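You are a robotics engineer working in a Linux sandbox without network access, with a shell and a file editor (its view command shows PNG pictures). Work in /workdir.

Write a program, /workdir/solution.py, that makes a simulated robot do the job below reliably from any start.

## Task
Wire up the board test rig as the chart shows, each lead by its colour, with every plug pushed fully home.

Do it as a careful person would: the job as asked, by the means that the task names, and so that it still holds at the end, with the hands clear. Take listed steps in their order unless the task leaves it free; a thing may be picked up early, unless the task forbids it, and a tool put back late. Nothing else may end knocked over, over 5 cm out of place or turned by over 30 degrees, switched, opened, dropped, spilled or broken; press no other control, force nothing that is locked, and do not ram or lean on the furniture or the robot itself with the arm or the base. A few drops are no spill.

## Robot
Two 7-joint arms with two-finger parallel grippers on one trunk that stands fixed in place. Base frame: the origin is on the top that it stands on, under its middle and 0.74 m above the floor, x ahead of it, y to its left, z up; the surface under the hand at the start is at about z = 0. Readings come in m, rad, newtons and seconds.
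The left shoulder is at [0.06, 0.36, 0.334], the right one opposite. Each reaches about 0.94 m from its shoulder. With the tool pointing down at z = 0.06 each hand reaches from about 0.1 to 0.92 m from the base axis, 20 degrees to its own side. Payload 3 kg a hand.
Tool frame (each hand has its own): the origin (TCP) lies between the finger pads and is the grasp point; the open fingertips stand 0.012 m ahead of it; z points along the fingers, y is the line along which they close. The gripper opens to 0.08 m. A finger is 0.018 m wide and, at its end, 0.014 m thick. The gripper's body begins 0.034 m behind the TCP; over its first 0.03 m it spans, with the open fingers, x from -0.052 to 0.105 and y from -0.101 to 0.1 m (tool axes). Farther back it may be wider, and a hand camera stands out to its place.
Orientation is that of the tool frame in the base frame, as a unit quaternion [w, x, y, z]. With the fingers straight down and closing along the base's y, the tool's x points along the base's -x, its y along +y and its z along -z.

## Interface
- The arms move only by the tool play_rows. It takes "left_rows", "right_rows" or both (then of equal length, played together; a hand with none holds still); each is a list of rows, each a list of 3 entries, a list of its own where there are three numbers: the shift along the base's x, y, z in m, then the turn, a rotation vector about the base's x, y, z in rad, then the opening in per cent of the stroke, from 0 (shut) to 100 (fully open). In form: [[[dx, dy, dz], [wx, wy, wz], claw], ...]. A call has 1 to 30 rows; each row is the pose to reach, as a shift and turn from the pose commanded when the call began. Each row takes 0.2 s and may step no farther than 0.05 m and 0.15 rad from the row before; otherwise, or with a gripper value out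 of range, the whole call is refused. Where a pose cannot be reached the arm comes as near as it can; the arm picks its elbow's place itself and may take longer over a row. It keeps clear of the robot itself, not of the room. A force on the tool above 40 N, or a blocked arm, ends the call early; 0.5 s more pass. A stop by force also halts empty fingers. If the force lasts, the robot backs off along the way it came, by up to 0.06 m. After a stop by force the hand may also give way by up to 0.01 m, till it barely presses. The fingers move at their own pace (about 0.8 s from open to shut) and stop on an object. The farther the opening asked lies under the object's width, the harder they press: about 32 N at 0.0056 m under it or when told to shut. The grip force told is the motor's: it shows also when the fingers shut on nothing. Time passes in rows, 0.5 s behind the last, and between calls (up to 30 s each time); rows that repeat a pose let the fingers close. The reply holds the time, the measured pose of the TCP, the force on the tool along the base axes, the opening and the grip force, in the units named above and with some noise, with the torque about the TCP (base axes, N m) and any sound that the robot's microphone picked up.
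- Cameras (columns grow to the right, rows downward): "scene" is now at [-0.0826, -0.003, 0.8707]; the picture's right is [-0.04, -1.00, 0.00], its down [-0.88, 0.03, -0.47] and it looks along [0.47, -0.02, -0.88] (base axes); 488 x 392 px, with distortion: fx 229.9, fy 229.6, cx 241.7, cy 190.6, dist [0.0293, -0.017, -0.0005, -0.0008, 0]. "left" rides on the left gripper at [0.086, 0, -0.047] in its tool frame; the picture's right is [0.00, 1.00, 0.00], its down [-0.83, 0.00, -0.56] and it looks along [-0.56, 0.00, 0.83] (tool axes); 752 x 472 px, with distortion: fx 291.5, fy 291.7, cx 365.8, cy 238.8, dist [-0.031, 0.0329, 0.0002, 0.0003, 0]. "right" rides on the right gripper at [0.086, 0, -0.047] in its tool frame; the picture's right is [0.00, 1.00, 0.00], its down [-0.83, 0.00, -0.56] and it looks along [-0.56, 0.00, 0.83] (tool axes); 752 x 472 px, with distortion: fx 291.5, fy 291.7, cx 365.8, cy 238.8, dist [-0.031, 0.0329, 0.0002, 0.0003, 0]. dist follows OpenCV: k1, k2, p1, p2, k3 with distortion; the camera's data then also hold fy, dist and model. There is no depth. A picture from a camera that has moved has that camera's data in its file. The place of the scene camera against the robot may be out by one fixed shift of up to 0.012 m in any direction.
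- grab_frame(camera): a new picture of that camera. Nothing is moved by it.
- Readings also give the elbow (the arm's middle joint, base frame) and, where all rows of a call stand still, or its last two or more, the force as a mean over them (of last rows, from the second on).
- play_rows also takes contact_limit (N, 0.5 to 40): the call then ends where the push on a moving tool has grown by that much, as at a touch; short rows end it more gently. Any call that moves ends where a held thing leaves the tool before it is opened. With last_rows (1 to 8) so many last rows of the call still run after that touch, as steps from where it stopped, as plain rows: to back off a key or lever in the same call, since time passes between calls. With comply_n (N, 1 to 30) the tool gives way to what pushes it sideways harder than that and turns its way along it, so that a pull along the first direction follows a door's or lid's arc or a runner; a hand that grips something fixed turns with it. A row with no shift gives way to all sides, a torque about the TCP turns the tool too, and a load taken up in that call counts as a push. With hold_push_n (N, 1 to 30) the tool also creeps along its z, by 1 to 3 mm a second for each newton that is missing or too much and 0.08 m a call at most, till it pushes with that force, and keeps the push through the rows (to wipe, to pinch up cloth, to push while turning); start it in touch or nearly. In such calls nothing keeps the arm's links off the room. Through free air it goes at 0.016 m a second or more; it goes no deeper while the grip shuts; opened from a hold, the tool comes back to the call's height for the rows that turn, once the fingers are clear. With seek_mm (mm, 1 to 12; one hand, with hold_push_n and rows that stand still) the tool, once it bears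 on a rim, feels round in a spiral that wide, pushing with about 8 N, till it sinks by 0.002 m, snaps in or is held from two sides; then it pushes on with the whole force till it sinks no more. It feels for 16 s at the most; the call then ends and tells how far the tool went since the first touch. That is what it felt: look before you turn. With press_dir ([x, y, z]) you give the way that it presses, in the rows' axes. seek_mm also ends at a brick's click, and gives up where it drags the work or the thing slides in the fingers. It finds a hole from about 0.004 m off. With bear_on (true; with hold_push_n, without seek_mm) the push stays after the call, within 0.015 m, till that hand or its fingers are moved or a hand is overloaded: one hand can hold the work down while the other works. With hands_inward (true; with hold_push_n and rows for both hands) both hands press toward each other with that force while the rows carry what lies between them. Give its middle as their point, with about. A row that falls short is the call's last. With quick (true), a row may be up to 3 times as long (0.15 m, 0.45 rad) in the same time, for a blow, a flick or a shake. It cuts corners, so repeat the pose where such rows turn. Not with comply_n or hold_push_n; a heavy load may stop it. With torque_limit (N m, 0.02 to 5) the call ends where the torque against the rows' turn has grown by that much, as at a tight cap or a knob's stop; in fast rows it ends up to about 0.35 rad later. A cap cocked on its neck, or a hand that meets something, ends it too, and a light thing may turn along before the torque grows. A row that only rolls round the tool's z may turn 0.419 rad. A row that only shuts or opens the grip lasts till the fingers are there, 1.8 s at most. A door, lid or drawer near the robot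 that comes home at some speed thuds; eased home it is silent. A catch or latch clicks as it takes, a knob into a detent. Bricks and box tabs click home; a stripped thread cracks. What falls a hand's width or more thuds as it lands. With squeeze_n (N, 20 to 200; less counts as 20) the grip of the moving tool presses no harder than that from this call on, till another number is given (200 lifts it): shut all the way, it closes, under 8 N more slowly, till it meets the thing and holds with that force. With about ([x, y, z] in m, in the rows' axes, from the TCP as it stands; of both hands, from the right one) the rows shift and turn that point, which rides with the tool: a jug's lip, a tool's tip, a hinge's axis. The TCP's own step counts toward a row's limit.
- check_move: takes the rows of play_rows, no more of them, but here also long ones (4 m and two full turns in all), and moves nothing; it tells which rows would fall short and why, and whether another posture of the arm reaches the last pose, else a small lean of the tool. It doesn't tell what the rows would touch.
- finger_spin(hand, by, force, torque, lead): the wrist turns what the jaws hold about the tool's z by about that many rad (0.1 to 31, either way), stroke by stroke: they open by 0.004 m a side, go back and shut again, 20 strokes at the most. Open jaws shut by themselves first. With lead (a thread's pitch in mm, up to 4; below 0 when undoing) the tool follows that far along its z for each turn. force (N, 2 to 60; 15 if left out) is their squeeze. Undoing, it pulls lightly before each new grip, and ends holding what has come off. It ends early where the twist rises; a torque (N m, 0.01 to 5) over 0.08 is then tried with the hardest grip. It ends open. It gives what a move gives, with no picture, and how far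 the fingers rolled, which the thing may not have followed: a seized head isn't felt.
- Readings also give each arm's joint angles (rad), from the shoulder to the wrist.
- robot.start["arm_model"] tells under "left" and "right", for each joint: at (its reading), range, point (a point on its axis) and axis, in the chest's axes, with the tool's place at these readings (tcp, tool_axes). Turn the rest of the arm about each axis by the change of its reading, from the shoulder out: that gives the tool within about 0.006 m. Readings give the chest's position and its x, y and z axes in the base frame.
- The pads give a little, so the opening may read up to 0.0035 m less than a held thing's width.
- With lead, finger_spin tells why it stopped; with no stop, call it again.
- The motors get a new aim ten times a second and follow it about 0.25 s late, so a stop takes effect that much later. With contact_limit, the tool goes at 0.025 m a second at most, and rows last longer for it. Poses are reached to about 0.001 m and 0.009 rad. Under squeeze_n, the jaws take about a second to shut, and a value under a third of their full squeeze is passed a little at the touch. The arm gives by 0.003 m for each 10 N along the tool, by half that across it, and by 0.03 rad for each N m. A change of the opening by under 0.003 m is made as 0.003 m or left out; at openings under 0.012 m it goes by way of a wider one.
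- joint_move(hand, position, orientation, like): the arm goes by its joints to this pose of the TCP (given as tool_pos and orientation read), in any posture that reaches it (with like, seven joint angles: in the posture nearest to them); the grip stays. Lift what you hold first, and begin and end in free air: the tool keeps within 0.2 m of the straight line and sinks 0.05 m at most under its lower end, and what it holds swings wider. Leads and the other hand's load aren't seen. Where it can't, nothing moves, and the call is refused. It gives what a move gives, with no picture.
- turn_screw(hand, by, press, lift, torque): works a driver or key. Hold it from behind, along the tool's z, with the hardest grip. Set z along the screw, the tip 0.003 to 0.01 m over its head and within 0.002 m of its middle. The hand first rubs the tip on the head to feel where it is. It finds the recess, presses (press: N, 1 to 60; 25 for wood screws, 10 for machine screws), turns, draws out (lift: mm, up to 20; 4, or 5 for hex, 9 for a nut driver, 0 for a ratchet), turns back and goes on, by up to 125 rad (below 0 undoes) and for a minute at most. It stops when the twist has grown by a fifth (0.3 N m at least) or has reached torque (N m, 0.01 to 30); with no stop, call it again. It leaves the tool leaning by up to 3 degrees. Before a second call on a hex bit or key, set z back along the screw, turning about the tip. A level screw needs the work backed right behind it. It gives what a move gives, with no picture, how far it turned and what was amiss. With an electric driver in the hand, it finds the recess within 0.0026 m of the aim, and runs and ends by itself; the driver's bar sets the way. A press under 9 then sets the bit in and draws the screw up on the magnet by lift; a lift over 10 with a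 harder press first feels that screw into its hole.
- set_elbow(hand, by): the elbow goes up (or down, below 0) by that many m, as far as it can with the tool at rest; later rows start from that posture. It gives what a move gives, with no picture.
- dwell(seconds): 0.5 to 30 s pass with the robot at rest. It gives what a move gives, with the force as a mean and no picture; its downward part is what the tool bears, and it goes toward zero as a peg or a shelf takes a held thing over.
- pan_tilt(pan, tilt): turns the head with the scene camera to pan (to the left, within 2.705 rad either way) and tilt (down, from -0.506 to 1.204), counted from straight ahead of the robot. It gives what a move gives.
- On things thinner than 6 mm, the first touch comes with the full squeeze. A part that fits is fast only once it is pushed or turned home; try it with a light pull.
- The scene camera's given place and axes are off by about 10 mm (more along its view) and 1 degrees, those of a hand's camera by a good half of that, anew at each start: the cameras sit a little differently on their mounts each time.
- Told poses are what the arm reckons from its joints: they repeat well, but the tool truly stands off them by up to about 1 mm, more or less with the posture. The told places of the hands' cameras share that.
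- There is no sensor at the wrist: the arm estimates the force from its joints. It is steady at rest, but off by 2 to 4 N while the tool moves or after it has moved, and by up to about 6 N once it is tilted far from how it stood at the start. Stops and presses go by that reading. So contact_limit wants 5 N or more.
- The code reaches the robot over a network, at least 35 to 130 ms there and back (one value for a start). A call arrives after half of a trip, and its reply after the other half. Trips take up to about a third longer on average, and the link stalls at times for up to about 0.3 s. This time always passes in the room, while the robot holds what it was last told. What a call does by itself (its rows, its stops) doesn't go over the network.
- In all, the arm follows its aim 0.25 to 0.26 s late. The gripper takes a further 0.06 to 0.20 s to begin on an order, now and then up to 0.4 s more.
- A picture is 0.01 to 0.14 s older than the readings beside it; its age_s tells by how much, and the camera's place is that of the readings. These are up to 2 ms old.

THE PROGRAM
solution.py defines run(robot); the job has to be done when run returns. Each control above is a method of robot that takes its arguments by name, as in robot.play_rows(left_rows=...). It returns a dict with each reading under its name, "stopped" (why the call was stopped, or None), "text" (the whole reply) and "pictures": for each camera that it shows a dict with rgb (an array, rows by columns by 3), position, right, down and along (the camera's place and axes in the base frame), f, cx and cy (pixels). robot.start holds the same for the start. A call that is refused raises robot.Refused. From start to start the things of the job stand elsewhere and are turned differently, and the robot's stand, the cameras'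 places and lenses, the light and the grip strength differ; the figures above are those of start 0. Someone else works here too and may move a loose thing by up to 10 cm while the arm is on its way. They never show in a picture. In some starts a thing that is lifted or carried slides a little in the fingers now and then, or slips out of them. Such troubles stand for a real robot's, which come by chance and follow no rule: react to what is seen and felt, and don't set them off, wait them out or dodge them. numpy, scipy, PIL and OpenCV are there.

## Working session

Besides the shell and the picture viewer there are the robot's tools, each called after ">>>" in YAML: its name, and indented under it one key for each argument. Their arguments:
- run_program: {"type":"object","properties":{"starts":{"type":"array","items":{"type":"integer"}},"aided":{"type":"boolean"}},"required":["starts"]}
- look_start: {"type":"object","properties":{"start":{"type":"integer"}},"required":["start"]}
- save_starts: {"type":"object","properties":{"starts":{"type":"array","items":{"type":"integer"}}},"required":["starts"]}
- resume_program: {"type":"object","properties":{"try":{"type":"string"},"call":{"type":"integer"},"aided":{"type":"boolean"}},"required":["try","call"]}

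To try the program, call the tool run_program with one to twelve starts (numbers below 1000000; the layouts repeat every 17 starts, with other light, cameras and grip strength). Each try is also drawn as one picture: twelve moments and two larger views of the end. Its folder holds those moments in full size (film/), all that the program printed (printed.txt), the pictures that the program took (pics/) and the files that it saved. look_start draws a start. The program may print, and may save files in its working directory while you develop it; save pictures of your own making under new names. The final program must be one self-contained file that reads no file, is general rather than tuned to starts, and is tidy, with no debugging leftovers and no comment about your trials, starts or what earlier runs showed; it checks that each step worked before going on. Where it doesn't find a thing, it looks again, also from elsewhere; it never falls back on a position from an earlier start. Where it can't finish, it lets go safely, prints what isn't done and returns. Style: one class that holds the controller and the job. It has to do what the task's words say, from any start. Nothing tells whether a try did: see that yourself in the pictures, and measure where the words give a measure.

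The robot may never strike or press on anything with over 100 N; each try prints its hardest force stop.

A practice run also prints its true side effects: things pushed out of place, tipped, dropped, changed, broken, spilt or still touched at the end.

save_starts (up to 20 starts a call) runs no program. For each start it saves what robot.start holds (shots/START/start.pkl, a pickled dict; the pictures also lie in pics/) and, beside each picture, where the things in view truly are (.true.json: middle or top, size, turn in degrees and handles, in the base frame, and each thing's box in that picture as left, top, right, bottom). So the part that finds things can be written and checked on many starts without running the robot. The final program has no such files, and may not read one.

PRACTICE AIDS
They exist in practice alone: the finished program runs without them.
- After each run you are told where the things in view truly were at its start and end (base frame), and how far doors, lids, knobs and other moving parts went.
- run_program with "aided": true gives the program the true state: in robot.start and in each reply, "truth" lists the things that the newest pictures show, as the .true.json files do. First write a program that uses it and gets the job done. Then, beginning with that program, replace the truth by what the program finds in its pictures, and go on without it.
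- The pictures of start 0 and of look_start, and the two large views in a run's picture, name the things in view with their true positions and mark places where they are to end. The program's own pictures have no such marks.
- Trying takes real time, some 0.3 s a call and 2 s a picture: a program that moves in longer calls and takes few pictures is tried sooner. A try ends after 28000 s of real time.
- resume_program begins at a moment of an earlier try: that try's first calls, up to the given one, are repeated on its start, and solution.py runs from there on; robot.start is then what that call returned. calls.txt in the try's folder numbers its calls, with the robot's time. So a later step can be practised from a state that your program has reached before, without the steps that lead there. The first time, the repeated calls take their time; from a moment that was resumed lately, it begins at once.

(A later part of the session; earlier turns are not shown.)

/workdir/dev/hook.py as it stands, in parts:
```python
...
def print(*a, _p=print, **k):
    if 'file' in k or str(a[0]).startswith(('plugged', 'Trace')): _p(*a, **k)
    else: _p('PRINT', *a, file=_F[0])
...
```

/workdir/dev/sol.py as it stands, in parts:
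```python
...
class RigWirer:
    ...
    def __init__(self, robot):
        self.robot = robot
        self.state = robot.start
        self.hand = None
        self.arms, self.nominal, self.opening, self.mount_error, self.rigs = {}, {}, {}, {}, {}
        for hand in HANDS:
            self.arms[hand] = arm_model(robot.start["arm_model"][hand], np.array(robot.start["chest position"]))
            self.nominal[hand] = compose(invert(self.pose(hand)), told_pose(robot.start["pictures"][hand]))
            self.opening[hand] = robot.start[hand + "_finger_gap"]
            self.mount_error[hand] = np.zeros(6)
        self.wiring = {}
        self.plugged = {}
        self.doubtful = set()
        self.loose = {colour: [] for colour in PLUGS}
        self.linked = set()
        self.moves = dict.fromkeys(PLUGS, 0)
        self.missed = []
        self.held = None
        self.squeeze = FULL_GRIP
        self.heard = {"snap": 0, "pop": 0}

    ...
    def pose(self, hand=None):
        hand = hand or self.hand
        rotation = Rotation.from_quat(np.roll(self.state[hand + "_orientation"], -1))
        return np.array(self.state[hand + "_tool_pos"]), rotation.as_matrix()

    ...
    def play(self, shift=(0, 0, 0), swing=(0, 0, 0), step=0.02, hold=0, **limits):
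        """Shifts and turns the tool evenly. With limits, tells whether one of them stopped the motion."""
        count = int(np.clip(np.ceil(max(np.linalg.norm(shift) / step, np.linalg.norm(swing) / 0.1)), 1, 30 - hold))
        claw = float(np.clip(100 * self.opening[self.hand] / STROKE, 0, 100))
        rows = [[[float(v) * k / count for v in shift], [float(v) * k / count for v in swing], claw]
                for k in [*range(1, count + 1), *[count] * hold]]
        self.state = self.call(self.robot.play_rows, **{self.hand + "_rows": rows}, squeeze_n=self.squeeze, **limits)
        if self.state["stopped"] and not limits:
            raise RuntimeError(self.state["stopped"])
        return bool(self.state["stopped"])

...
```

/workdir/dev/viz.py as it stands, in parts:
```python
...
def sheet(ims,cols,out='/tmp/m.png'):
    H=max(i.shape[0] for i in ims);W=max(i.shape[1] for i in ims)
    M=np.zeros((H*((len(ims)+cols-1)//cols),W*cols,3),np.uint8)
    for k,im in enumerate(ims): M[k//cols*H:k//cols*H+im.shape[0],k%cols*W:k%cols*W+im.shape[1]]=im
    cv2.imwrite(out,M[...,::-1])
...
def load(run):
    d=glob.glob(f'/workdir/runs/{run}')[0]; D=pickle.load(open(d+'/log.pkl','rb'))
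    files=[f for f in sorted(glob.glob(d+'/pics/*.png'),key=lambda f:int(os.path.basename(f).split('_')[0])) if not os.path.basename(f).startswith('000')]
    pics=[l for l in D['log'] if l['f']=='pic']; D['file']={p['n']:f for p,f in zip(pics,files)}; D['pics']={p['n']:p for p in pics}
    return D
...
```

```bash
cd /workdir; for r in runs/041_*; do echo "== $r"; grep -E '^(PRINT|> start_over|> reseat)' $r/notes.txt | cut -c1-130 | uniq -c; done; grep -n -E '^(PRINT|> carry_out|= next_action|> start_over|> reseat)' runs/041_start162/notes.txt | cut -c1-200
```

```text
== runs/041_start146
== runs/041_start147
      1 PRINT Trouble: stopped (right hand): the force on the tool passed its limit at 50 N (the readings are from after the stop); the co
== runs/041_start148
== runs/041_start150
      1 PRINT Trouble with the red lead: a plug lies where no hand can take it
      1 > start_over (red)
      1 > reseat (red, supply +)
== runs/041_start151
      1 PRINT Trouble: the way is out of the arm's reach
      1 PRINT Trouble: the plug does not snap home
      1 > reseat (yellow, current meter COM)
      3 PRINT Trouble: something lies under the hand
      1 PRINT Trouble: the cable is not between the fingers
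== runs/041_start152
      1 PRINT Trouble with the yellow lead: a plug lies where no hand can take it
      1 > start_over (yellow)
      1 > reseat (yellow, current meter COM)
      1 PRINT Trouble: the plug does not snap home
      1 > reseat (yellow, current meter COM)
      1 PRINT Trouble with the yellow lead: a plug lies where no hand can take it
      1 > reseat (yellow, current meter COM)
      1 PRINT Trouble with the yellow lead: a plug lies where no hand can take it
      1 > start_over (yellow)
      1 PRINT Trouble: the lead is caught or has left the fingers
      1 > reseat (yellow, current meter COM)
      1 PRINT Trouble with the yellow lead: a plug lies where no hand can take it
      1 > reseat (yellow, current meter COM)
      1 PRINT Trouble with the yellow lead: a plug lies where no hand can take it
      1 > start_over (yellow)
      1 > reseat (yellow, current meter COM)
== runs/041_start154
== runs/041_start157
      1 PRINT Trouble: stopped (left hand): the arm was blocked; the commanded pose is now the measured one
      1 PRINT Trouble: the plug bumps into something before the socket
      1 > reseat (yellow, jig BAT+)
      1 PRINT Trouble: the pin does not enter the socket
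      1 > reseat (yellow, current meter COM)
      1 PRINT Trouble: the plug does not snap home
      1 > reseat (blue, jig RAIL)
      1 PRINT Trouble with the blue lead: a plug lies where no hand can take it
      1 > start_over (blue)
      1 > reseat (blue, jig RAIL)
== runs/041_start159
      1 PRINT Trouble: stopped in row 5 (left hand): the held thing left the tool; the commanded pose is now the measured one
      1 PRINT Trouble: the cable is not between the fingers
      1 PRINT Trouble: stopped (right hand): the force on the tool passed its limit at 40 N (the readings are from after the stop); the co
== runs/041_start160
      1 PRINT Trouble: something lies under the hand
== runs/041_start162
      1 PRINT Trouble with the yellow lead: no loose plug was found
      1 > reseat (yellow, jig BAT+)
      1 > reseat (yellow, current meter COM)
      1 PRINT Trouble with the yellow lead: no loose plug was found
      1 > reseat (yellow, jig BAT+)
      1 > reseat (yellow, current meter COM)
      1 PRINT Trouble with the yellow lead: no loose plug was found
      1 > reseat (yellow, jig BAT+)
      1 > reseat (yellow, current meter COM)
      1 PRINT Trouble with the yellow lead: no loose plug was found
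      1 > reseat (yellow, jig BAT+)
      1 > reseat (yellow, current meter COM)
      1 PRINT Trouble with the yellow lead: no loose plug was found
      1 PRINT Not done: the yellow lead is not in the socket current meter COM.
      1 PRINT Not done: the yellow lead is not in the socket jig BAT+.
== runs/041_start179
73:= next_action (black, 0.400, False)
89:> carry_out (FETCH l <black [401.9 377.6   5. ] yaw 18 c1.95> >507 <at [-24.   0.] yaw -0.0 tilt 0.00 b1 l1 h0> land None cost -2.9)
118:> carry_out (FETCH l <black [441.9 343.5   7.2] yaw 13 c1.69> >457 <at [-53.8  -1.1] yaw -0.1 tilt 0.00 b0 l2 h0> land None cost -1.2)
149:= next_action (blue, -0.320, False)
160:> carry_out (FETCH l <blue [ 413.7 -180.     6.7] yaw -17 c1.93> >-263 <at [-24.   0.] yaw 0.0 tilt 0.00 b0 l0 h0> land None cost -2.7)
186:> carry_out (FETCH l <blue [ 426.4 -141.     6.1] yaw -6 c1.95> >-178 <at [-24.   0.] yaw -0.0 tilt 0.20 b0 l0 h0> land None cost -3.1)
216:= next_action (white, None, False)
223:> carry_out (PLUG l <white [380.   -9.1   5.7] yaw -5 c1.91> >jig USB <at [-21.   0.] yaw 0.0 tilt 0.25 b0 l0 h0> land None cost -2.8)
263:> carry_out (PLUG l <white [429.6 -63.9   5.5] yaw 2 c1.94> >flash unit USB <at [-21.   0.] yaw 0.0 tilt 0.25 b0 l0 h0> land None cost -2.9)
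318:= next_action (green, None, False)
328:> carry_out (PLUG r <green [357.9 144.    6.5] yaw 11 c1.93> >jig GND <at [-21.   0.] yaw 0.0 tilt 0.25 b0 l0 h0> land None cost -1.9)
372:> carry_out (PLUG r <green [355.6 184.5   7.3] yaw 41 c1.95> >voltage meter COM <at [-21.   0.] yaw 0.0 tilt 0.28 b0 l0 h0> land None cost -2.3)
421:= next_action (red, None, False)
431:> carry_out (PLUG l <red [424.4 274.9   6.9] yaw -35 c1.92> >current meter A <at [-21.   0.] yaw 0.2 tilt 0.40 b0 l0 h0> land None cost -1.0)
472:> carry_out (PLUG l <red [402.3 236.7   7.9] yaw -21 c1.96> >supply + <at [-21.   0.] yaw 0.2 tilt 0.48 b0 l0 h0> land None cost -0.8)
518:= next_action (yellow, 0.080, True)
536:> carry_out (FETCH r <yellow [337.9  85.6   6.9] yaw 28 c1.90> >173 <at [-74.   -0.3] yaw 0.0 tilt 0.00 b0 l3 h0> land [380.5 122.7   0. ] cost 0.4)
597:= next_action (black, None, False)
608:> carry_out (PLUG l <black [369.5 516.8   4.8] yaw 67 c1.63> >supply - <at [-21.   0.] yaw 0.0 tilt 0.53 b0 l0 h0> land None cost -0.4)
653:> carry_out (PLUG l <black [411.7 435.9   5.4] yaw 49 c1.93> >jig BAT- <at [-21.   0.] yaw -0.8 tilt 0.25 b0 l0 h153> land None cost 3.6)
715:= next_action (yellow, None, False)
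780:PRINT Trouble with the yellow lead: no loose plug was found
781:= next_action (blue, None, False)
792:> carry_out (PLUG l <blue [ 379.  -180.2    6.3] yaw -7 c1.94> >voltage meter V <at [-21.   0.] yaw 0.0 tilt 0.28 b0 l0 h0> land None cost -1.3)
842:> carry_out (PLUG r <blue [ 384.1 -220.7    7.3] yaw -42 c1.96> >jig RAIL <at [-21.   0.] yaw 0.2 tilt 0.25 b0 l0 h0> land None cost -0.9)
927:> reseat (yellow, jig BAT+)
941:> reseat (yellow, current meter COM)
1010:PRINT Trouble with the yellow lead: no loose plug was found
1058:> reseat (yellow, jig BAT+)
1072:> reseat (yellow, current meter COM)
1141:PRINT Trouble with the yellow lead: no loose plug was found
1189:> reseat (yellow, jig BAT+)
1203:> reseat (yellow, current meter COM)
1272:PRINT Trouble with the yellow lead: no loose plug was found
1320:> reseat (yellow, jig BAT+)
1334:> reseat (yellow, current meter COM)
1403:PRINT Trouble with the yellow lead: no loose plug was found
1453:PRINT Not done: the yellow lead is not in the socket current meter COM.
1454:PRINT Not done: the yellow lead is not in the socket jig BAT+.
```

View /workdir/runs/041_start162/film.png

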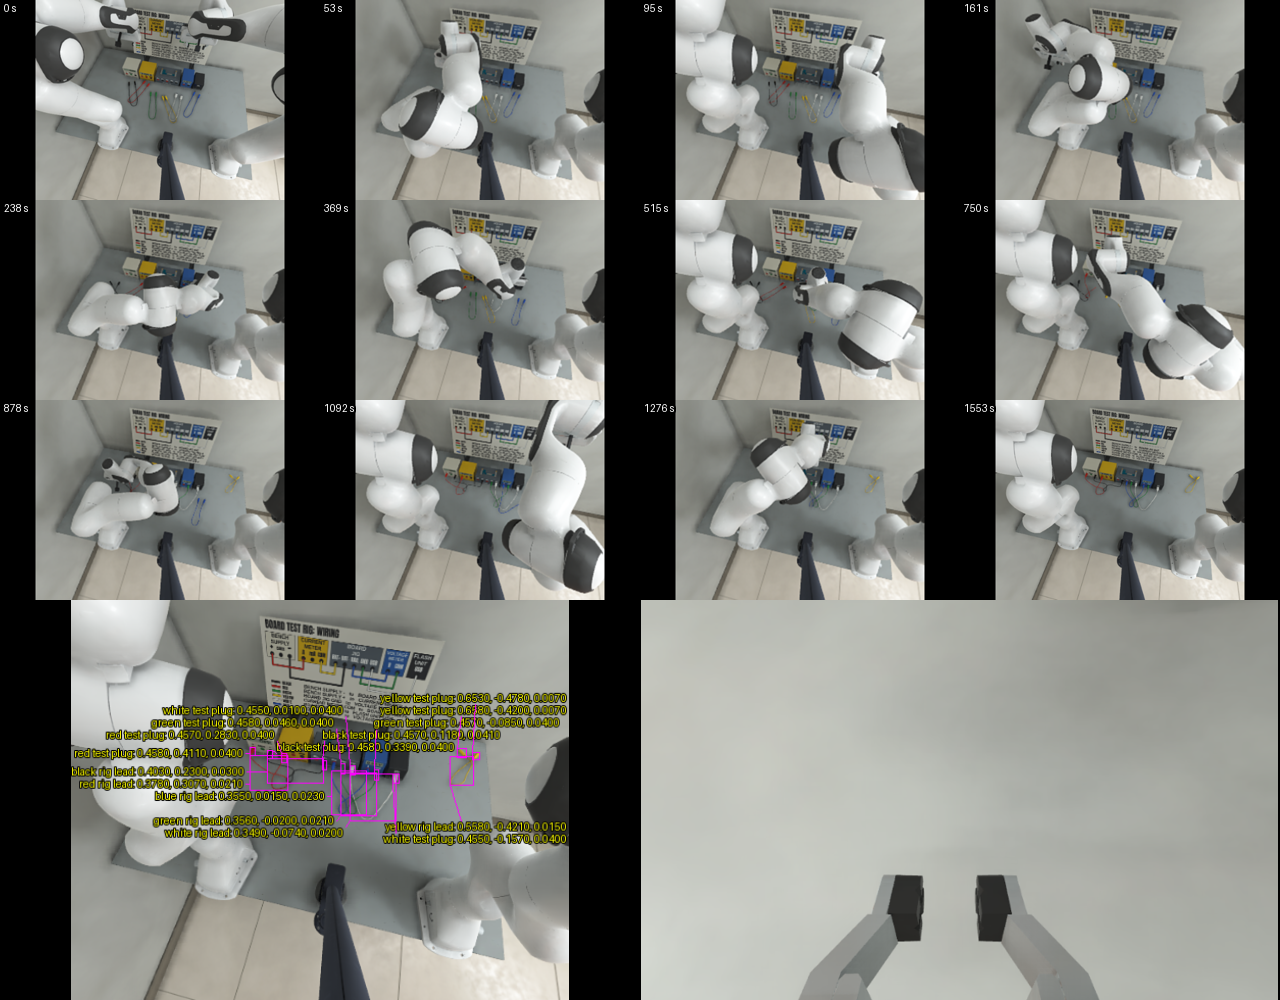

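```bash
cd /workdir; sed -n 572,612p runs/041_start162/notes.txt | sed 's/  */ /g' | cut -c1-240; cat dev/pics.py
```

```text
 #378 play_ r t758 [ 2.6 4.1 -7.7] -> [290.6 193. 129.7] F [-2.4 -0.4 0.8] g2.5 q [ 2. 0.9 -1.1 1.8 1.1 1.4 -0.8] 
> lay_down (FETCH r <yellow [337.9 85.6 6.9] yaw 28 c1.90> >173 <at [-74. -0.3] yaw 0.0 tilt 0.00 b0 l3 h0> land [380.5 122.7 0. ] cost 0.4)
= laying_pose (0.001, [320.9 172.7 14. ] e[180. 0. 180.])
 #379 play_ r t759 [15.6 -4.5 -7.7] -> [306.9 188.8 122.2] F [-2. -0.3 1. ] g2.5 q [ 2. 0.9 -1.1 1.9 1.2 1.3 -0.6] 
 #380 play_ r t761 [14.9 -4.8 -7.9] -> [321.7 183.6 114.6] F [-2.4 -0.4 -1.1] g2.5 q [ 2. 0.9 -1.1 1.9 1.1 1.2 -0.3] 
 #381 play_ r t762 [15.7 -4.2 -8. ] -> [337.8 179.4 106.4] F [-1. -0.1 0.2] g2.5 q [ 2. 0.9 -1.1 1.9 1.1 1.1 -0. ] 
 #382 play_ r t763 [15.2 -4.5 -7.5] -> [352.9 175.4 99. ] F [-2.1 0.3 1.2] g2.5 q [ 2. 0.9 -1. 1.9 1. 1. 0.3] 
 #383 play_ r t764 [ 8. -2.7 -4. ] -> [360.6 172.3 94.6] F [-2.9 0. -0.8] g2.5 q [ 2. 0.9 -1. 1.9 1. 1. 0.5] 
 #384 play_ r t766 [ 0.3 0.4 -40.6] -> [360.4 173.1 54.1] F [-2.2 -1.3 1.6] g2.5 q 
 #385 play_ r t768 [-39.5 -0.4 -40.1] -> [321.7 172.7 14.3] F [-0.8 -1.1 0.8] g2.5 q 
 #386 play_ r t770 [0. 0. 0.] -> [321.7 172.6 14. ] F [-0.9 -1.2 0.5] g14.5 q 
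 #387 play_ r t774 [ 0. 0. 81.] -> [320.9 172.7 95.1] F [-1.3 0.5 -0.9] g14.5 q [ 2. 0.8 -0.9 2. 0.8 0.8 0.6] 
 #388 play_ r t775 [0. 0. 0.] -> [321. 172.7 94.8] F [-1.3 0.5 -0.9] g0.0 q 
 #389 play_ r t777 [0. 0. 0.] -> [321. 172.6 94.7] F [-1.3 0.5 -0.9] g15.0 q 
 #390 play_ r t784 [ 0. 0. 155.3] -> [321. 172.6 250.6] F [-2. 0.9 -1.2] g15.0 q [ 2.2 0.5 -1.2 2. 0.6 1. 0.7] 
 #391 play_ r t791 [ 0. 0. 169.4] -> [321.3 172.7 419.2] F [-2.8 -0.4 1.4] g15.0 q [ 2.3 0.4 -1.4 1.7 0.4 1.4 0.9] 
 #392 joint r t793 -> [345.2 189.2 239.7] F [-2.3 0. 1. ] g15.0 q [ 1.7 0.6 -0.9 1.7 0.7 1.4 0.6] 
 #393 PIC
= look_down <black [404. 461.2 5.4] yaw 9 c1.99> <black [370.7 511.6 5.7] yaw 67 c1.72> <yellow [283.8 192.6 6.5] yaw -49 c1.92> <yellow [412.4 288.8 6.7] yaw -10 c1.52>
 #394 joint r t796 -> [345.5 74.8 239.4] F [-0.5 0.7 0.2] g15.0 q [ 2.1 0.6 -1.4 2.1 0.8 1.4 0.4] 
 #395 joint r t798 -> [345.4 -77. 240.5] F [-2.3 -1.2 1.4] g15.0 q [ 2.4 0.8 -1.8 2.4 0.9 1.5 0. ] 
 #396 joint r t799 -> [ 345.1 -189.9 239.9] F [-1.4 -0.8 0.4] g15.0 q [ 2.3 0.9 -2. 2.6 0.8 1.5 -0.2] 
 #397 PIC
= look_down <yellow [271.9 -29.6 5. ] yaw 84 c1.76> <yellow [ 423.8 -125. 6.7] yaw -13 c1.60> <blue [ 378.9 -181.2 6.3] yaw -8 c1.94> <blue [ 380.2 -224.6 6.4] yaw -18 c1.93>
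= crossings []
= next_action (black, None, False)
> locate (black)
 #398 joint r t803 -> [ 504.4 -276.9 578.1] F [-1.9 -1. -0.3] g15.0 q [ 2.1 0.8 -2.4 2. 0.6 1.5 -0.3] thud, thud 
 #399 joint r t805 -> [ 600.1 -329.6 780.1] F [-2.8 -0.3 0.1] g15.0 q [ 2.1 0.3 -2.3 1.4 0.4 1.3 -0.2] 
 #400 joint l t807 -> [460.9 229.8 448.9] F [ 1.6 -1.8 3.6] g20.7 q [ 2.2 1. -2.3 2.3 0.8 1.5 -0.4] 
 #401 joint l t808 -> [419.9 199.6 350.1] F [0.2 0. 1.7] g20.7 q [ 2.4 1. -2.2 2.5 0.8 1.4 -0.2] 
 #402 joint l t810 -> [434.2 359. 238.9] F [-0.3 -1.2 2. ] g20.7 q [ 1.8 1. -1.9 2.5 0.8 1.4 -0.7] 
 #403 joint l t812 -> [446.8 486.8 149.9] F [-1.2 -0.5 2. ] g20.7 q [ 1.2 0.9 -1.5 2.4 0.8 1.3 -0.9] 
 #404 PIC
= look_down <black [369.5 516.8 4.8] yaw 67 c1.63> <black [400.6 466.4 6.2] yaw 14 c1.48>
= locate <black [369.5 516.8 4.8] yaw 67 c1.63> <black [400.6 466.4 6.2] yaw 14 c1.48>
> carry_out (PLUG l <black [369.5 516.8 4.8] yaw 67 c1.63> >supply - <at [-21. 0.] yaw 0.0 tilt 0.53 b0 l0 h0> land None cost -0.4)
> approach (<black [369.5 516.8 4.8] yaw 67 c1.63>, <at [-21. 0.] yaw 0.0 tilt 0.53 b0 l0 h0>)
 #405 joint l t815 -> [406.7 498.8 142.7] F [ 1. -1. 1.3] g20.7 q [ 1.5 1.1 -1.6 2.7 1.3 1. -0.6] 
 #406 joint l t816 -> [374.9 507.7 136.5] F [ 1.1 -2.5 0.9] g20.7 q [ 1.6 0.8 -1.4 2.9 1.5 0.3 -0.2] 
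 #407 joint l t818 -> [366.3 509.9 135.4] F [ 1.2 -0.9 1.3] g20.7 q [ 1.2 0.4 -1.1 2.7 2.1 -0.2 -0.8] 
import sys; sys.path.insert(0,'/workdir/dev')
from viz import *
D=load(sys.argv[1]); ims=[]
for n in map(int,sys.argv[2:]):
    im=getview(D,n).rgb.copy(); im=np.clip(im*(120/np.median(im)),0,255).astype(np.uint8); cv2.putText(im,str(n),(5,25),0,.8,(255,0,255),2); ims.append(im)
sheet(ims,2)
```

```bash
cd /workdir; python3 dev/pics.py 041_start162 393 397
```

```text
(no output)
```

View /tmp/m.png

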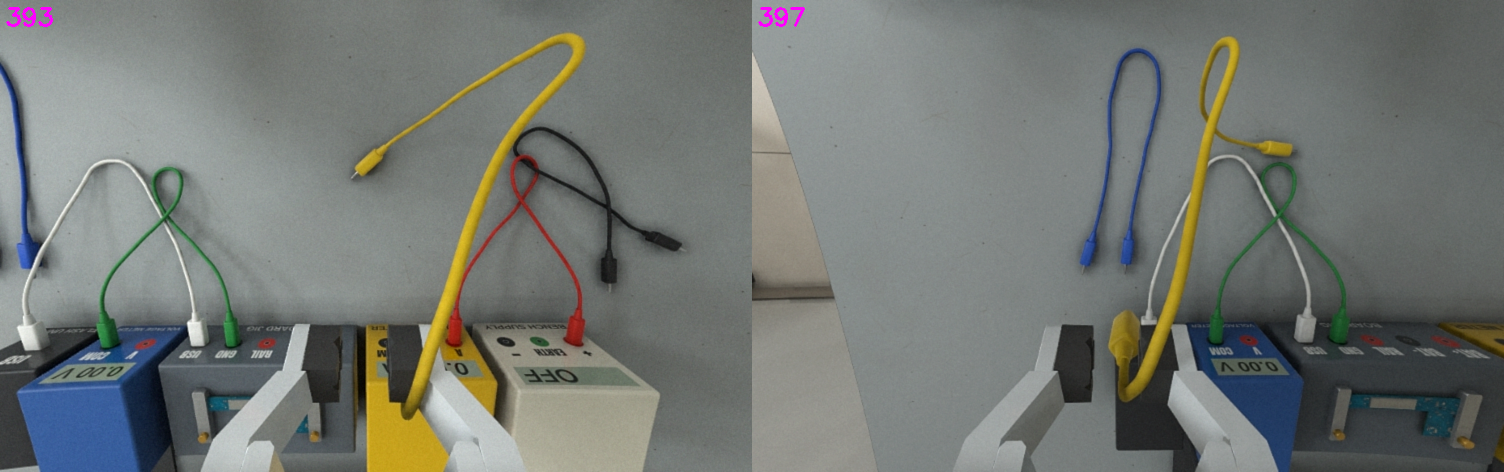

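```bash
cd /workdir; cat dev/viz.py; cat src/d_cam.py src/f_plug.py
```

```text
import sys; sys.path.insert(0,'/workdir/dev')
from sol import *
def crop(view,share,pose,shape,size=240,half=None,text=''):
    c=project(view,place(pose,[-0.014,0,0])); d=within(view.pose,place(pose,[-0.014,0,0]))[2]
    half=half or 0.03*291/d; k=size/(2*half)
    M=np.array([[-k,0,size/2+k*c[0]],[0,-k,size/2+k*c[1]]])
    a=cv2.warpAffine(view.rgb,M,(size,size),flags=cv2.INTER_CUBIC); a=np.clip(a*(120/max(np.median(view.rgb),40)),0,255).astype(np.uint8)
    b=cv2.warpAffine((share*255).astype(np.uint8),M,(size,size),flags=cv2.INTER_LINEAR); b=np.dstack([b]*3)
    pts,_=outline(view,pose,shape)
    for p in np.r_[project(view,place(pose,pts)),project(view,place(pose,[[shape.pin,0,0]]))]:
        q=M@np.r_[p,1]
        cv2.circle(b,(int(q[0]*8),int(q[1]*8)),8,(255,0,255),-1,cv2.LINE_AA,3); cv2.circle(a,(int(q[0]*8),int(q[1]*8)),4,(0,255,255),-1,cv2.LINE_AA,3)
    cv2.putText(a,text,(2,12),0,0.4,(255,0,255),1)
    return np.hstack([a,b])
def sheet(ims,cols,out='/tmp/m.png'):
    H=max(i.shape[0] for i in ims);W=max(i.shape[1] for i in ims)
    M=np.zeros((H*((len(ims)+cols-1)//cols),W*cols,3),np.uint8)
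    for k,im in enumerate(ims): M[k//cols*H:k//cols*H+im.shape[0],k%cols*W:k%cols*W+im.shape[1]]=im
    cv2.imwrite(out,M[...,::-1])
import pickle,glob,os
np.set_printoptions(precision=1,suppress=True,linewidth=200)
def load(run):
    d=glob.glob(f'/workdir/runs/{run}')[0]; D=pickle.load(open(d+'/log.pkl','rb'))
    files=[f for f in sorted(glob.glob(d+'/pics/*.png'),key=lambda f:int(os.path.basename(f).split('_')[0])) if not os.path.basename(f).startswith('000')]
    pics=[l for l in D['log'] if l['f']=='pic']; D['file']={p['n']:f for p,f in zip(pics,files)}; D['pics']={p['n']:p for p in pics}
    return D
def getview(D,n):
    p=D['pics'][n]; pic=dict(p['pic'],rgb=cv2.imread(D['file'][n])[...,::-1].copy()); h=p['cam']
    return make_view(pic,D['nominal'][h],D['error'][h]) if h!='scene' else make_view(pic)
def getbench(D,n,plugged=()):
    rig=D['rigs'][D['pics'][n]['cam']]; return bench_map(getview(D,n),rig,plugged),rig

# ---------------------------------------------------------------- cameras

def told_pose(picture):
    axes = np.array([picture["right"], picture["down"], picture["along"]], float).T
    return np.array(picture["position"], float), Rotation.from_matrix(axes).as_matrix()


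def make_view(picture, nominal=(np.zeros(3), np.eye(3)), error=np.zeros(6)):
    """A picture with the poses of its camera and of the tool that carries it at nominal, off by error."""
    told = told_pose(picture)
    lens = np.array([[picture["f"], 0, picture["cx"]], [0, picture["fy"], picture["cy"]], [0, 0, 1]])
    return SimpleNamespace(rgb=picture["rgb"], lens=lens, dist=np.array(picture["dist"], float),
                           pose=compose(told, (error[:3], turn(error[3:]))), tool=compose(told, invert(nominal)))


def project(view, points):
    local = within(view.pose, points)
    x, y = np.moveaxis(np.clip(local[..., :2] / np.maximum(local[..., 2:], 1e-4), -3, 3), -1, 0)
    k1, k2, p1, p2, k3 = view.dist
    r2 = np.minimum(x * x + y * y, 3.0)
    gain = 1 + r2 * (k1 + r2 * (k2 + r2 * k3))
    u = x * gain + 2 * p1 * x * y + p2 * (r2 + 2 * x * x)
    v = y * gain + 2 * p2 * x * y + p1 * (r2 + 2 * y * y)
    return np.stack([u, v], -1) * np.diag(view.lens)[:2] + view.lens[:2, 2]


def in_picture(view, pixels, margin=2):
    return ((pixels > margin) & (pixels < np.array(view.rgb.shape[1::-1]) - 1 - margin)).all(-1)


def sample(image, pixels, how=cv2.INTER_LINEAR):
    return cv2.remap(image, pixels.astype(np.float32), None, how, borderMode=cv2.BORDER_REPLICATE)


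def plane_grid(corner, across, down, width, height):
    return corner + np.arange(width)[None, :, None] * across + np.arange(height)[:, None, None] * down


def colour_score(rgb, grey, colour):
    """How far each pixel differs toward a lead's colour from grey, the bench's colour in that light."""
    r, g, b = np.moveaxis(np.log((rgb + 4.0) / (grey + 4.0)), -1, 0)
    if colour == "black":
        return -np.maximum(np.maximum(r, g), b)
    if colour == "white":
        return np.minimum(np.minimum(r, g), b)
    if colour == "yellow":
        return np.minimum(r, g) - b
    own, first, second = {"red": (r, g, b), "green": (g, r, b), "blue": (b, r, g)}[colour]
    return own - np.maximum(first, second)


def colour_share(rgb, grey, colour, shades=False):
    """From 0 to 1, how much each pixel has a lead's colour.

    With shades, black and white get a longer scale, on which a plug's edge shows against its shadow.
    """
    scale = SHADE_SCALES[colour] if shades and colour in SHADE_SCALES else COLOUR_SCALES[colour]
    return np.interp(colour_score(rgb, grey, colour), scale, (0, 1)).astype(np.float32)

# ---------------------------------------------------------------- seeing the plugs

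def body_points(shape):
    """Points on a plug's body, a box with rounded edges, in the plug's frame."""
    normals = box_points((-1, 1), (-1, 1), (-1, 1), 0.9)
    normals /= np.linalg.norm(normals, axis=1, keepdims=True)
    normals = np.vstack([normals, np.eye(3), -np.eye(3)])
    corners = box_points((EDGE_RADIUS - BODY_LENGTH, -EDGE_RADIUS),
                         np.array([-1, 1]) * (shape.half_width - EDGE_RADIUS),
                         np.array([-1, 1]) * (shape.half_height - EDGE_RADIUS), 1.0)
    return (corners[:, None] + EDGE_RADIUS * normals).reshape(-1, 3)


def outline(view, pose, shape, count=72):
    """Points of the body's outline (plug's frame) with their outward normals in the picture."""
    points = body_points(shape)
    pixels = project(view, place(pose, points))
    hull = cv2.convexHull(pixels.astype(np.float32), returnPoints=False)[:, 0]
    hull = np.r_[hull, hull[0]]
    way = np.r_[0, np.cumsum(np.linalg.norm(np.diff(pixels[hull], axis=0), axis=1))]
    stops = np.linspace(0, way[-1], count, endpoint=False)
    points = np.column_stack([np.interp(stops, way, axis) for axis in points[hull].T])
    pixels = project(view, place(pose, points))
    normals = (np.roll(pixels, -1, 0) - np.roll(pixels, 1, 0))[:, ::-1] * [1, -1]
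    normals /= np.linalg.norm(normals, axis=1, keepdims=True) + 1e-9
    boot = place(pose, [[-BODY_LENGTH, 0, 0], [-BODY_LENGTH - BOOT_LENGTH - 0.006, 0, -0.001]])
    boot_radius = 0.0038 * view.lens[0, 0] / max(within(view.pose, boot[0])[2], 0.02)
    free = (segment_distance(pixels, *project(view, boot)) > boot_radius) & in_picture(view, pixels)
    return points[free], normals[free]


def edge_drops(share, pixels, normals, span):
    """How steeply the share falls outward at offsets of up to span pixels from each outline point."""
    offsets = np.arange(-span - 1, span + 1.01, 0.25)
    profiles = sample(share, pixels[:, None] + offsets[:, None] * normals[:, None])
    return offsets[4:-4], profiles[:, :-8] - profiles[:, 8:]


def fit_plug(view, grey, colour, pose, spread, reach):
    """Moves a plug's pose till its outline lies on the edges in a picture.

    spread is how far the pose may be off along and about the plug's axes, and reach how many
    pixels off the plug is looked for. Gives the pose and which points of the outline fit.
    """
    def moved(step):
        pivot = np.array([-BODY_LENGTH / 2, 0, 0])
        rotation = turn(step[3:] * spread[3:])
        return compose(pose, (pivot + step[:3] * spread[:3] - rotation @ pivot, rotation))

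    share = colour_share(view.rgb, grey, colour, shades=True)
    step, spread = np.zeros(6), np.asarray(spread, float)
    for span in (None, 3.0, 2.0, 1.5):
        points, normals = outline(view, moved(step), PLUGS[colour])
        if len(points) < 10:
            return pose, np.zeros(1, bool)
        pixels, rows = project(view, place(moved(step), points)), np.arange(len(points))
        offsets, drops = edge_drops(share, pixels, normals, span or reach)
        if span is None:
            shifts = box_points((-reach, reach), (-reach, reach), (0, 0), 0.5)[::2, :2]
            shifts = shifts[np.linalg.norm(shifts, axis=1) < reach]
            columns = np.round(4 * (shifts @ normals.T + reach)).astype(int)
            support = np.sqrt(np.maximum(drops - 0.04, 0))[rows, columns].sum(1)
            edges, found = pixels + shifts[support.argmax()], rows >= 0
        else:
            best = np.argmax(drops * np.exp(-0.5 * (offsets / span) ** 2), axis=1)
            weights = np.maximum(drops, 0) ** 2 * (np.abs(offsets - offsets[best, None]) < 1.3) + 1e-9
            edges = pixels + normals * (weights @ offsets / weights.sum(1))[:, None]
            found = drops[rows, best] > 0.17

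        def misfit(trial):
            return np.sum((project(view, place(moved(trial), points)) - edges) * normals, axis=1)

        def residuals(trial):
            error = misfit(trial)[found] / ((span or reach) / 2.5)
            return np.r_[np.sign(error) * np.sqrt(np.log1p(error ** 2)), trial]

        step = least_squares(residuals, step, max_nfev=8).x
    return moved(step), found & (np.abs(misfit(step)) < 1.0)


def bench_map(view, rig, plugged):
    """The bench round the camera as seen from above, 1 mm to a pixel, with the part that is in sight."""
    camera = within(rig, view.pose[0])
    reach = min(1.1 * camera[2], 0.34)
    depth = np.clip(0.16 - camera[0], 0.2, rig[0][0] - 0.13)
    grid = plane_grid(place(rig, [-0.003, camera[1] + reach, 0.007]), -0.001 * rig[1][:, 1],
                      -0.001 * rig[1][:, 0], int(2000 * reach), int(1000 * depth))
    pixels = project(view, grid)
    hidden = np.zeros(view.rgb.shape[:2], np.uint8)
    for name in plugged:
        block = box_points((-0.036, 0), (-0.009, 0.009), (-0.008, 0.008), 1.0)
        block = project(view, place((socket_point(rig, name), rig[1]), block))
        cv2.fillConvexPoly(hidden, cv2.convexHull(block.astype(np.int32)), 1)
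    under_fingers = pixels[..., 1] < view.lens[1, 2] + 0.34 * view.lens[1, 1]
    shown = in_picture(view, pixels) & under_fingers
    seen = shown & (sample(hidden, pixels, cv2.INTER_NEAREST) == 0)
    shown[-1] = shown[:, 0] = shown[:, -1] = False
    rgb = sample(view.rgb, pixels)
    tint = np.median(rgb[seen], axis=0) if seen.any() else np.ones(3)
    light = np.where(seen, rgb.mean(2), tint.mean()).astype(np.uint8)
    grey = cv2.medianBlur(light, 61)[..., None] * tint / max(tint.mean(), 1)
    inner = cv2.erode(shown.astype(np.uint8), np.ones((45, 45), np.uint8))
    return SimpleNamespace(view=view, grid=grid, rgb=rgb, seen=seen, inner=inner, grey=grey, tint=tint)


def on_map(bench, point):
    """Whether a plug at a point would show on a bench map."""
    corner = bench.grid[0, 0]
    row, column = (round((point - corner) @ (step - corner) / 1e-6) for step in (bench.grid[1, 0], bench.grid[0, 1]))
    return row < bench.inner.shape[0] and 0 <= column < bench.inner.shape[1] and bench.inner[max(row, 0), column]


def plug_pattern(shape, yaw):
    """Weights that answer with 1 to a plug on the bench map, with its body's middle in the centre."""
    down, across = np.mgrid[-34:35, -34:35] * 0.001
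    ahead = -down * np.cos(yaw) - across * np.sin(yaw)
    side = np.abs(down * np.sin(yaw) - across * np.cos(yaw))
    body = (np.abs(ahead) < 0.012) & (side < shape.half_width)
    flanks = body & (side > 0.003)
    tail = (ahead < -0.016) & (ahead > -0.032) & (side < 0.002)
    around = ((np.abs(ahead + 0.004) < 0.018) & (np.abs(side - shape.half_width - 0.008) < 0.002)
              | (np.abs(ahead - 0.023) < 0.003) & (side < shape.half_width))
    parts = ((body, 0.3), (flanks, 0.5), (tail, 0.2), (around, -0.8))
    return sum(weight * part / part.sum() for part, weight in parts).astype(np.float32)


def grey_near(bench, point):
    nearest = np.linalg.norm(bench.grid[::4, ::4] - point, axis=-1).argmin()
    return bench.grey[::4, ::4].reshape(-1, 3)[nearest]


def find_plugs(bench, rig, colour):
    """The loose plugs of one colour in a view from above, the clearest first. In doubt, a plug faces the rig."""
    shape = PLUGS[colour]
    share = colour_share(bench.rgb, bench.grey, colour) * bench.seen
    yaws = np.arange(36) * np.pi / 18
    answers = np.array([cv2.filter2D(share, -1, plug_pattern(shape, yaw), borderType=cv2.BORDER_CONSTANT)
                        + 0.03 * (np.cos(yaw) - 1) for yaw in yaws])
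    best, plugs = answers.max(0) * bench.inner, []
    for _ in range(5):
        row, column = np.unravel_index(best.argmax(), best.shape)
        score = best[row, column]
        if score < 0.3:
            break
        cv2.circle(best, (int(column), int(row)), 11, 0, -1)
        middle = np.r_[bench.grid[row, column, :2], shape.half_height]
        rotation = rig[1] @ heading(yaws[answers[:, row, column].argmax()])
        pose, fits = fit_plug(bench.view, grey_near(bench, middle), colour,
                              (middle + rotation[:, 0] * BODY_LENGTH / 2, rotation),
                              [0.004, 0.004, 0.001, 0.02, 0.02, 0.2], 5.0)
        middle = place(pose, [-BODY_LENGTH / 2, 0, 0])
        if fits.sum() > max(0.5, 1 - score) * max(len(fits), 50) and all(
                np.linalg.norm(middle - other.middle) > 0.011 for other in plugs):
            plugs.append(SimpleNamespace(colour=colour, shape=shape, pose=pose, middle=middle,
                                         clarity=score + fits.mean()))
    return sorted(plugs, key=lambda plug: -plug.clarity)


def plug_at_socket(bench, socket, colour):
    """The plug of this colour that sticks in a socket, wholly or in part, in a view from above, or None."""
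    shape, fitted = PLUGS[colour], []
    for back in (0.0, 0.006, 0.012):
        start = shifted(socket, -back * socket[1][:, 0])
        pose, fits = fit_plug(bench.view, grey_near(bench, start[0] - [0.03, 0, 0]), colour, start,
                              [0.003, 0.001, 0.0005, 0.02, 0.02, 0.05], 4.0)
        out = -within(socket, pose[0])[0]
        if fits.sum() > 0.4 * max(len(fits), 50) and -0.003 < out < shape.pin:
            fitted.append(SimpleNamespace(colour=colour, shape=shape, pose=pose, clarity=fits.mean(), out=out,
                                          bench=bench, middle=place(pose, [-BODY_LENGTH / 2, 0, 0])))
    return max(fitted, key=lambda plug: plug.clarity, default=None)


def lead_masks(bench):
    """Where each lead shows on the bench map; dark patches that only line another lead are its shadow."""
    masks = {}
    for colour in PLUGS:
        grey = cv2.dilate(bench.grey, np.ones((51, 51))) if colour == "white" else bench.grey
        score = colour_score(bench.rgb, grey, colour)
        shares = {"black": (0.45, 0.55), "white": (0.08, 0.35)}.get(colour, (0.25, 1.0))
        least, most = np.interp(shares, (0, 1), COLOUR_SCALES[colour])
        mask = (score > np.clip(0.55 * cv2.dilate(score, np.ones((7, 7))), least, most)) & bench.seen
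        masks[colour] = cv2.morphologyEx(mask.astype(np.uint8), cv2.MORPH_OPEN, np.ones((2, 2)))
    others = cv2.dilate(sum(masks.values()) - masks["black"], np.ones((13, 13)))
    count, labels = cv2.connectedComponents(masks["black"])
    masks["black"] *= np.bincount(labels[others == 0], minlength=count)[labels] > 20
    return masks


def map_leads(bench, rig, plugged):
    """For each colour, the points of the bench map that its lead covers and which of them are as wide as a plug.

    A lead that is plugged in hangs above the bench near the rig, so its points are also given at that height.
    """
    camera, leads = bench.view.pose[0], {}
    for colour, mask in lead_masks(bench).items():
        wide = cv2.morphologyEx(mask, cv2.MORPH_OPEN, cv2.getStructuringElement(cv2.MORPH_ELLIPSE, (9, 9))) > 0
        points = raised = bench.grid[mask > 0]
        hangs = colour in plugged.values()
        for _ in range(2 * hangs):
            height = np.interp(-within(rig, raised)[:, 0], (0.045, 0.16), (SOCKET_HEIGHT, 0.007))
            raised = camera + (points - camera) * ((camera[2] - height) / (camera[2] - points[:, 2]))[:, None]
        done = list(plugged.values()).count(colour) == 2
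        leads[colour] = SimpleNamespace(points=points, raised=raised, wide=wide[mask > 0] & (not done), hangs=hangs)
    return leads


def follow_cable(plug, points):
    """Frames 1 cm apart along a plug's axis and on along its cable, each facing the way to the plug's pin."""
    frames = [(place(plug.pose, [-back, 0, 0]), heading(yaw_of(plug.pose[1]))) for back in (0.014, 0.024, 0.034)]
    hidden = 0
    while len(frames) < 25 and hidden < 4:
        x, y, _ = within(frames[-1], points).T
        ahead = (np.abs(np.hypot(x, y) - 0.01) < 0.002) & (np.abs(y) < -0.7 * x)
        hidden = 0 if ahead.sum() > 3 else hidden + 1
        rotation = frames[-1][1] @ heading(0 if hidden else np.median(np.arctan(y[ahead] / x[ahead])))
        frames.append((frames[-1][0] - 0.01 * rotation[:, 0], rotation))
    return frames[:len(frames) - hidden]


def crossings(loose):
    """The pairs of colours whose loose leads cross each other."""
    def straddles(first, second):
        along, offset = np.diff(first, axis=0)[:, None], second - first[:-1, None]
        left = along[..., 0] * offset[..., 1] > along[..., 1] * offset[..., 0]
        return left[:, 1:] != left[:, :-1]

    lines = [(colour, np.array([point for point, _ in plug.cable])) for colour in loose for plug in loose[colour]]
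    return {frozenset((first, second)) for (first, a), (second, b) in itertools.combinations(lines, 2)
            if first != second and (straddles(a, b) & straddles(b, a).T).any()}


def survey_plug(plug, bench):
    """Notes a plug's cable and what is in the fingers' way near it: other plugs, lying and hanging cables."""
    shape, points, plug.crowding = plug.shape, bench.leads[plug.colour].points, {}
    plug.cable = follow_cable(plug, points)
    plug.other_cable = [frame for other in bench.plugs[plug.colour] if other is not plug
                        for frame in follow_cable(other, points)]
    bodies = [place(other.pose, box_points((0, other.shape.pin), (-0.0015, 0.0015), (0, 0), 0.0015))
              for plugs in bench.plugs.values() for other in plugs if other is not plug]
    lying, hanging = [], []
    for colour, lead in bench.leads.items():
        x, y, _ = within(plug.pose, lead.points).T
        beside = (x > -BODY_LENGTH - BOOT_LENGTH) & (x < 0.003) & (np.abs(y) < shape.half_width + 0.003)
        own = (x > -0.002) & (x < shape.pin + 0.003) & (np.abs(y) < shape.half_width) & (colour in ("white", "black"))
        if colour == "black":
            own |= beside & (np.abs(y) > shape.half_width - 0.001)
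        if colour == plug.colour:
            own |= beside
            for (start, _), (end, _) in zip(plug.cable, plug.cable[1:]):
                own |= segment_distance(lead.points[:, :2], start[:2], end[:2]) < 0.005
        on_top = np.sum(beside & ~own & (np.abs(y) < 0.004)) > 15
        if colour != plug.colour or not lead.hangs:
            bodies.append(lead.points[~own & lead.wide])
        lying.append(lead.raised[~own & (lead.raised[:, 2] < 0.022)])
        hanging.append(lead.raised[~own & (lead.hangs or on_top)])
        near = ~own & (np.abs(x + GRIP_BACK) < 0.016) & (np.abs(y) < 0.026)
        plug.crowding[colour] = min(near.sum() / 100, 0.6) + min(np.sum(near & lead.wide) / 30, 1.5) + on_top
    plug.bodies, plug.lying, plug.hanging = np.vstack(bodies), np.vstack(lying), np.vstack(hanging)


def laid_plug(point):
    """What is known of a plug that has been laid down and not yet seen again."""
    return SimpleNamespace(middle=point, cable=[(point, np.eye(3))], crowding={})


def area_within(points, frame, xs, half_width):
    """How many square millimetres the points of a bench map cover in a strip along a frame's x axis."""
    x, y, _ = within(frame, points).T
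    return int(np.sum((x > xs[0]) & (x < xs[1]) & (np.abs(y) < half_width)))
```

```bash
cd /workdir; cat > dev/t123.py <<'E'
import sys; sys.path.insert(0,'/workdir/dev')
from viz import *
out=[]
for r in sorted(glob.glob('/workdir/runs/0[34][0-9]_*/log.pkl')):
    name=r.split('/')[-2]
    if int(name[:3]) not in (30,35,39,40,41): continue
    try: D=load(name)
    except Exception as e: continue
    L=D['log']
    for i,e in enumerate(L):
        if e['f']!='call' or i<2: continue
        h=e['hand']; g=e['state'][h+'_finger_gap']; z=e['state'][h+'_tool_pos'][2]
        prev=[p for p in L[max(0,i-6):i] if p['f']=='call']
        if not prev: continue
        pg=prev[-1]['state'][h+'_finger_gap']
        if 0.0006<pg<0.008 and g>0.012 and z<0.04 and e['name']=='play_rows' and prev[-1]['state'][h+'_tool_pos'][2]<0.04:
            pic=next((p for p in L[i:] if p['f']=='pic'),None)
            co=next((p for p in L[i:] if p['f'] in('carry_out','start_over')),None)
            ap=[p for p in L[:i] if p['f']=='approach']
            col=ap[-1]['args'][0].colour if ap else '?'
            lo=any(p['f']=='lay_out' for p in L[max(0,i-40):i])
            if pic and pic['cam']==h: out.append((name,e['n'],pic['n'],col,lo,D['file'][pic['n']]))
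print(len(out),sum(o[4] for o in out))
ims=[]
for name,n,pn,col,lo,f in out:
    im=cv2.imread(f)[...,::-1]; im=np.clip(im*(120/np.median(im)),0,255).astype(np.uint8)
    c=cv2.resize(im[260:440,270:470],(125,112),interpolation=cv2.INTER_AREA).copy()
    cv2.putText(c,'%s %d %s%s'%(name[1:3]+'_'+name[9:],pn,col[:3],'L'*lo),(1,9),0,0.33,(255,0,255),1); ims.append(c)
for k in range(0,len(ims),120): sheet(ims[k:k+120],12,'/tmp/m%d.png'%(k//120))
E
python3 dev/t123.py
```

```text
73 8
```

View /tmp/m0.png

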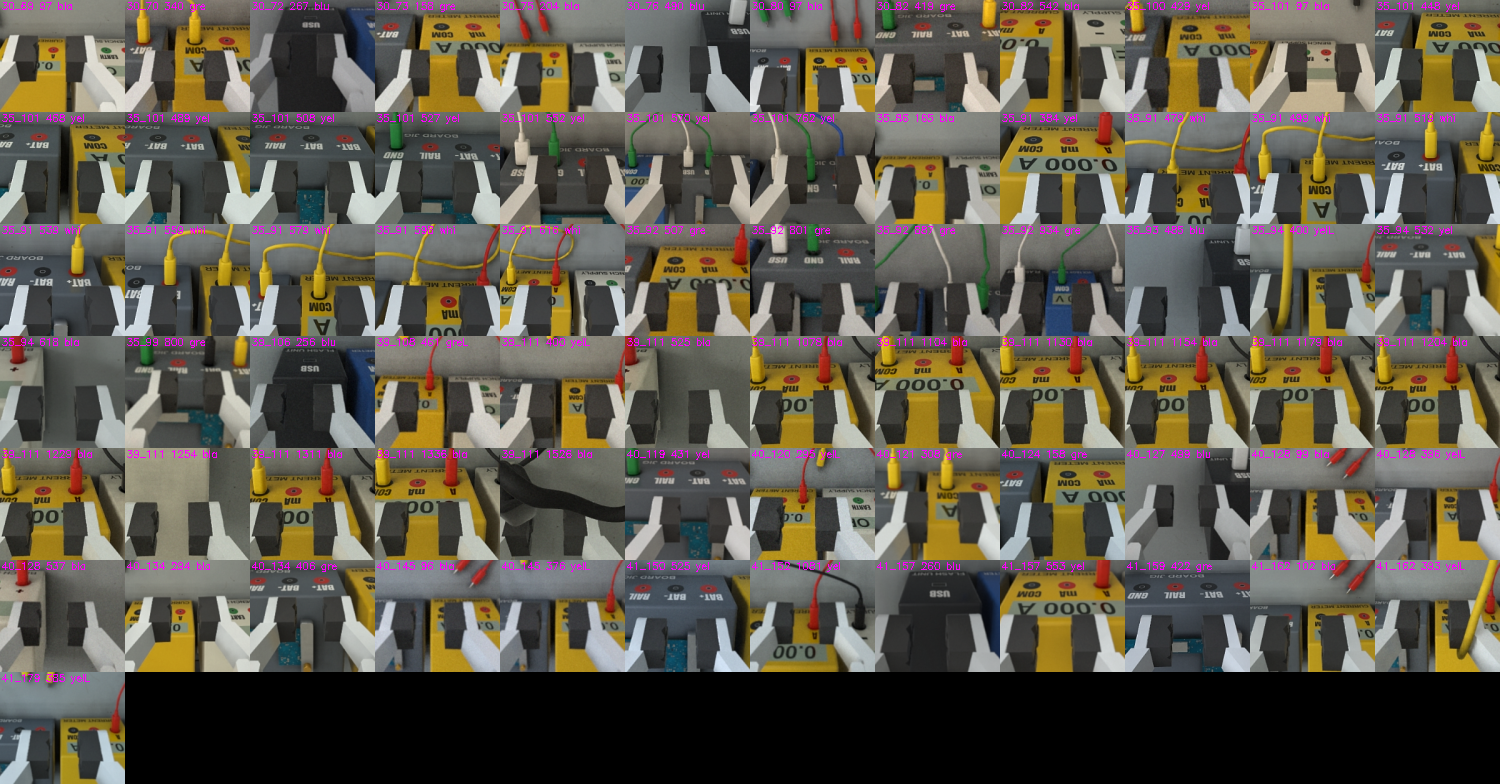

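```bash
cd /workdir; sed -n 383,392p runs/041_start162/calls.txt; cp solution.py dev/keep_041.py; cat > solution.py <<'E'
import numpy as np, cv2
def run(robot):
    def play(shift=(0,0,0),swing=(0,0,0),gap=15,n=3,hold=2,**k):
        rows=[[[float(v)*min(i,n)/n for v in shift],[float(v)*min(i,n)/n for v in swing],gap/0.8] for i in range(1,n+hold+1)]
        s=robot.play_rows(right_rows=rows,**k); print(np.round(s['right_tool_pos'],3),s['right_finger_gap'],s['stopped']); return s
    ims=[]
    def pic():
        ims.append(cv2.resize(robot.grab_frame(camera='right')['pictures']['right']['rgb'][60:,126:626,::-1],(375,309),interpolation=cv2.INTER_AREA))
    pic()
    play(gap=14.5,n=1,squeeze_n=200); pic()
    play(gap=35,n=1); pic()
    play(gap=60,n=1); pic()
    play((0,0,0.03),gap=60,n=5); pic()
    play((0,0,0.05),gap=60,n=8); pic()
    play(gap=15,n=1); pic()
    play((0,0,0.1),gap=15,n=15); pic()
    cv2.imwrite('exp.png',np.vstack([np.hstack(ims[:4]),np.hstack(ims[4:])]))
E
```

```text
383 764.4 s play_rows
384 765.5 s play_rows
385 768.5 s play_rows
386 769.9 s play_rows
387 773.6 s play_rows
388 775.4 s play_rows
389 776.7 s play_rows
390 783.5 s play_rows
391 790.9 s play_rows
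392 792.6 s joint_move
```

>>> resume_program:
  try: "041_start162"
  call: 385

```text
start 162: the program ran to its end; ended at 783 s after 15 calls; force stops 0; side effects: tr yellow lead is still touched; picture: runs/042_start162/film.png
truly, at the start (base frame, m): black rig lead middle [0.303, 0.312, 0.005]; black test plug middle [0.404, 0.378, 0.006], turned -72.0 degrees; black test plug middle [0.421, 0.334, 0.006], turned -65.0 degrees; red rig lead middle [0.326, 0.29, 0.003]; red test plug middle [0.444, 0.262, 0.006], turned -113.0 degrees; red test plug middle [0.426, 0.224, 0.006], turned -111.0 degrees; green rig lead middle [0.24, 0.143, 0.003]; green test plug middle [0.352, 0.186, 0.006], turned -79.0 degrees; green test plug middle [0.36, 0.144, 0.006], turned -79.0 degrees; yellow rig lead middle [0.243, 0.013, 0.004]; yellow test plug middle [0.34, 0.086, 0.006], turned -62.0 degrees; yellow test plug middle [0.346, 0.063, 0.006], turned -55.0 degrees; white rig lead middle [0.261, -0.019, 0.003]; white test plug middle [0.38, -0.009, 0.005], turned -95.0 degrees; white test plug middle [0.371, -0.05, 0.005], turned -91.0 degrees; blue rig lead middle [0.309, -0.126, 0.003]
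truly, at the end (base frame, m): black rig lead middle [0.306, 0.414, 0.006]; black test plug middle [0.369, 0.515, 0.006], turned 155.0 degrees; black test plug middle [0.404, 0.463, 0.006], turned 101.0 degrees; red rig lead middle [0.353, 0.35, 0.022]; red test plug middle [0.457, 0.283, 0.04], turned -90.0 degrees; red test plug middle [0.458, 0.411, 0.04], turned -90.0 degrees; green rig lead middle [0.356, -0.019, 0.022]; green test plug middle [0.457, -0.085, 0.04], turned -90.0 degrees; green test plug middle [0.458, 0.046, 0.04], turned -90.0 degrees; yellow rig lead middle [0.277, 0.183, 0.1]; yellow test plug middle [0.353, 0.188, 0.156], turned -122.0 degrees; yellow test plug middle [0.372, 0.115, 0.006], turned -148.0 degrees; white rig lead middle [0.349, -0.074, 0.02]; white test plug middle [0.455, 0.01, 0.04], turned -90.0 degrees; white test plug middle [0.455, -0.157, 0.04], turned -91.0 degrees; blue test plug middle [0.381, -0.179, 0.006], turned -97.0 degrees
[0.322 0.172 0.014] 0.0145 None
[0.322 0.172 0.014] 0.0345 None
[0.322 0.172 0.014] 0.0596 None
[0.321 0.173 0.044] 0.0596 None
[0.322 0.173 0.094] 0.0596 None
[0.322 0.172 0.094] 0.0154 None
[0.321 0.173 0.194] 0.0154 None
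```

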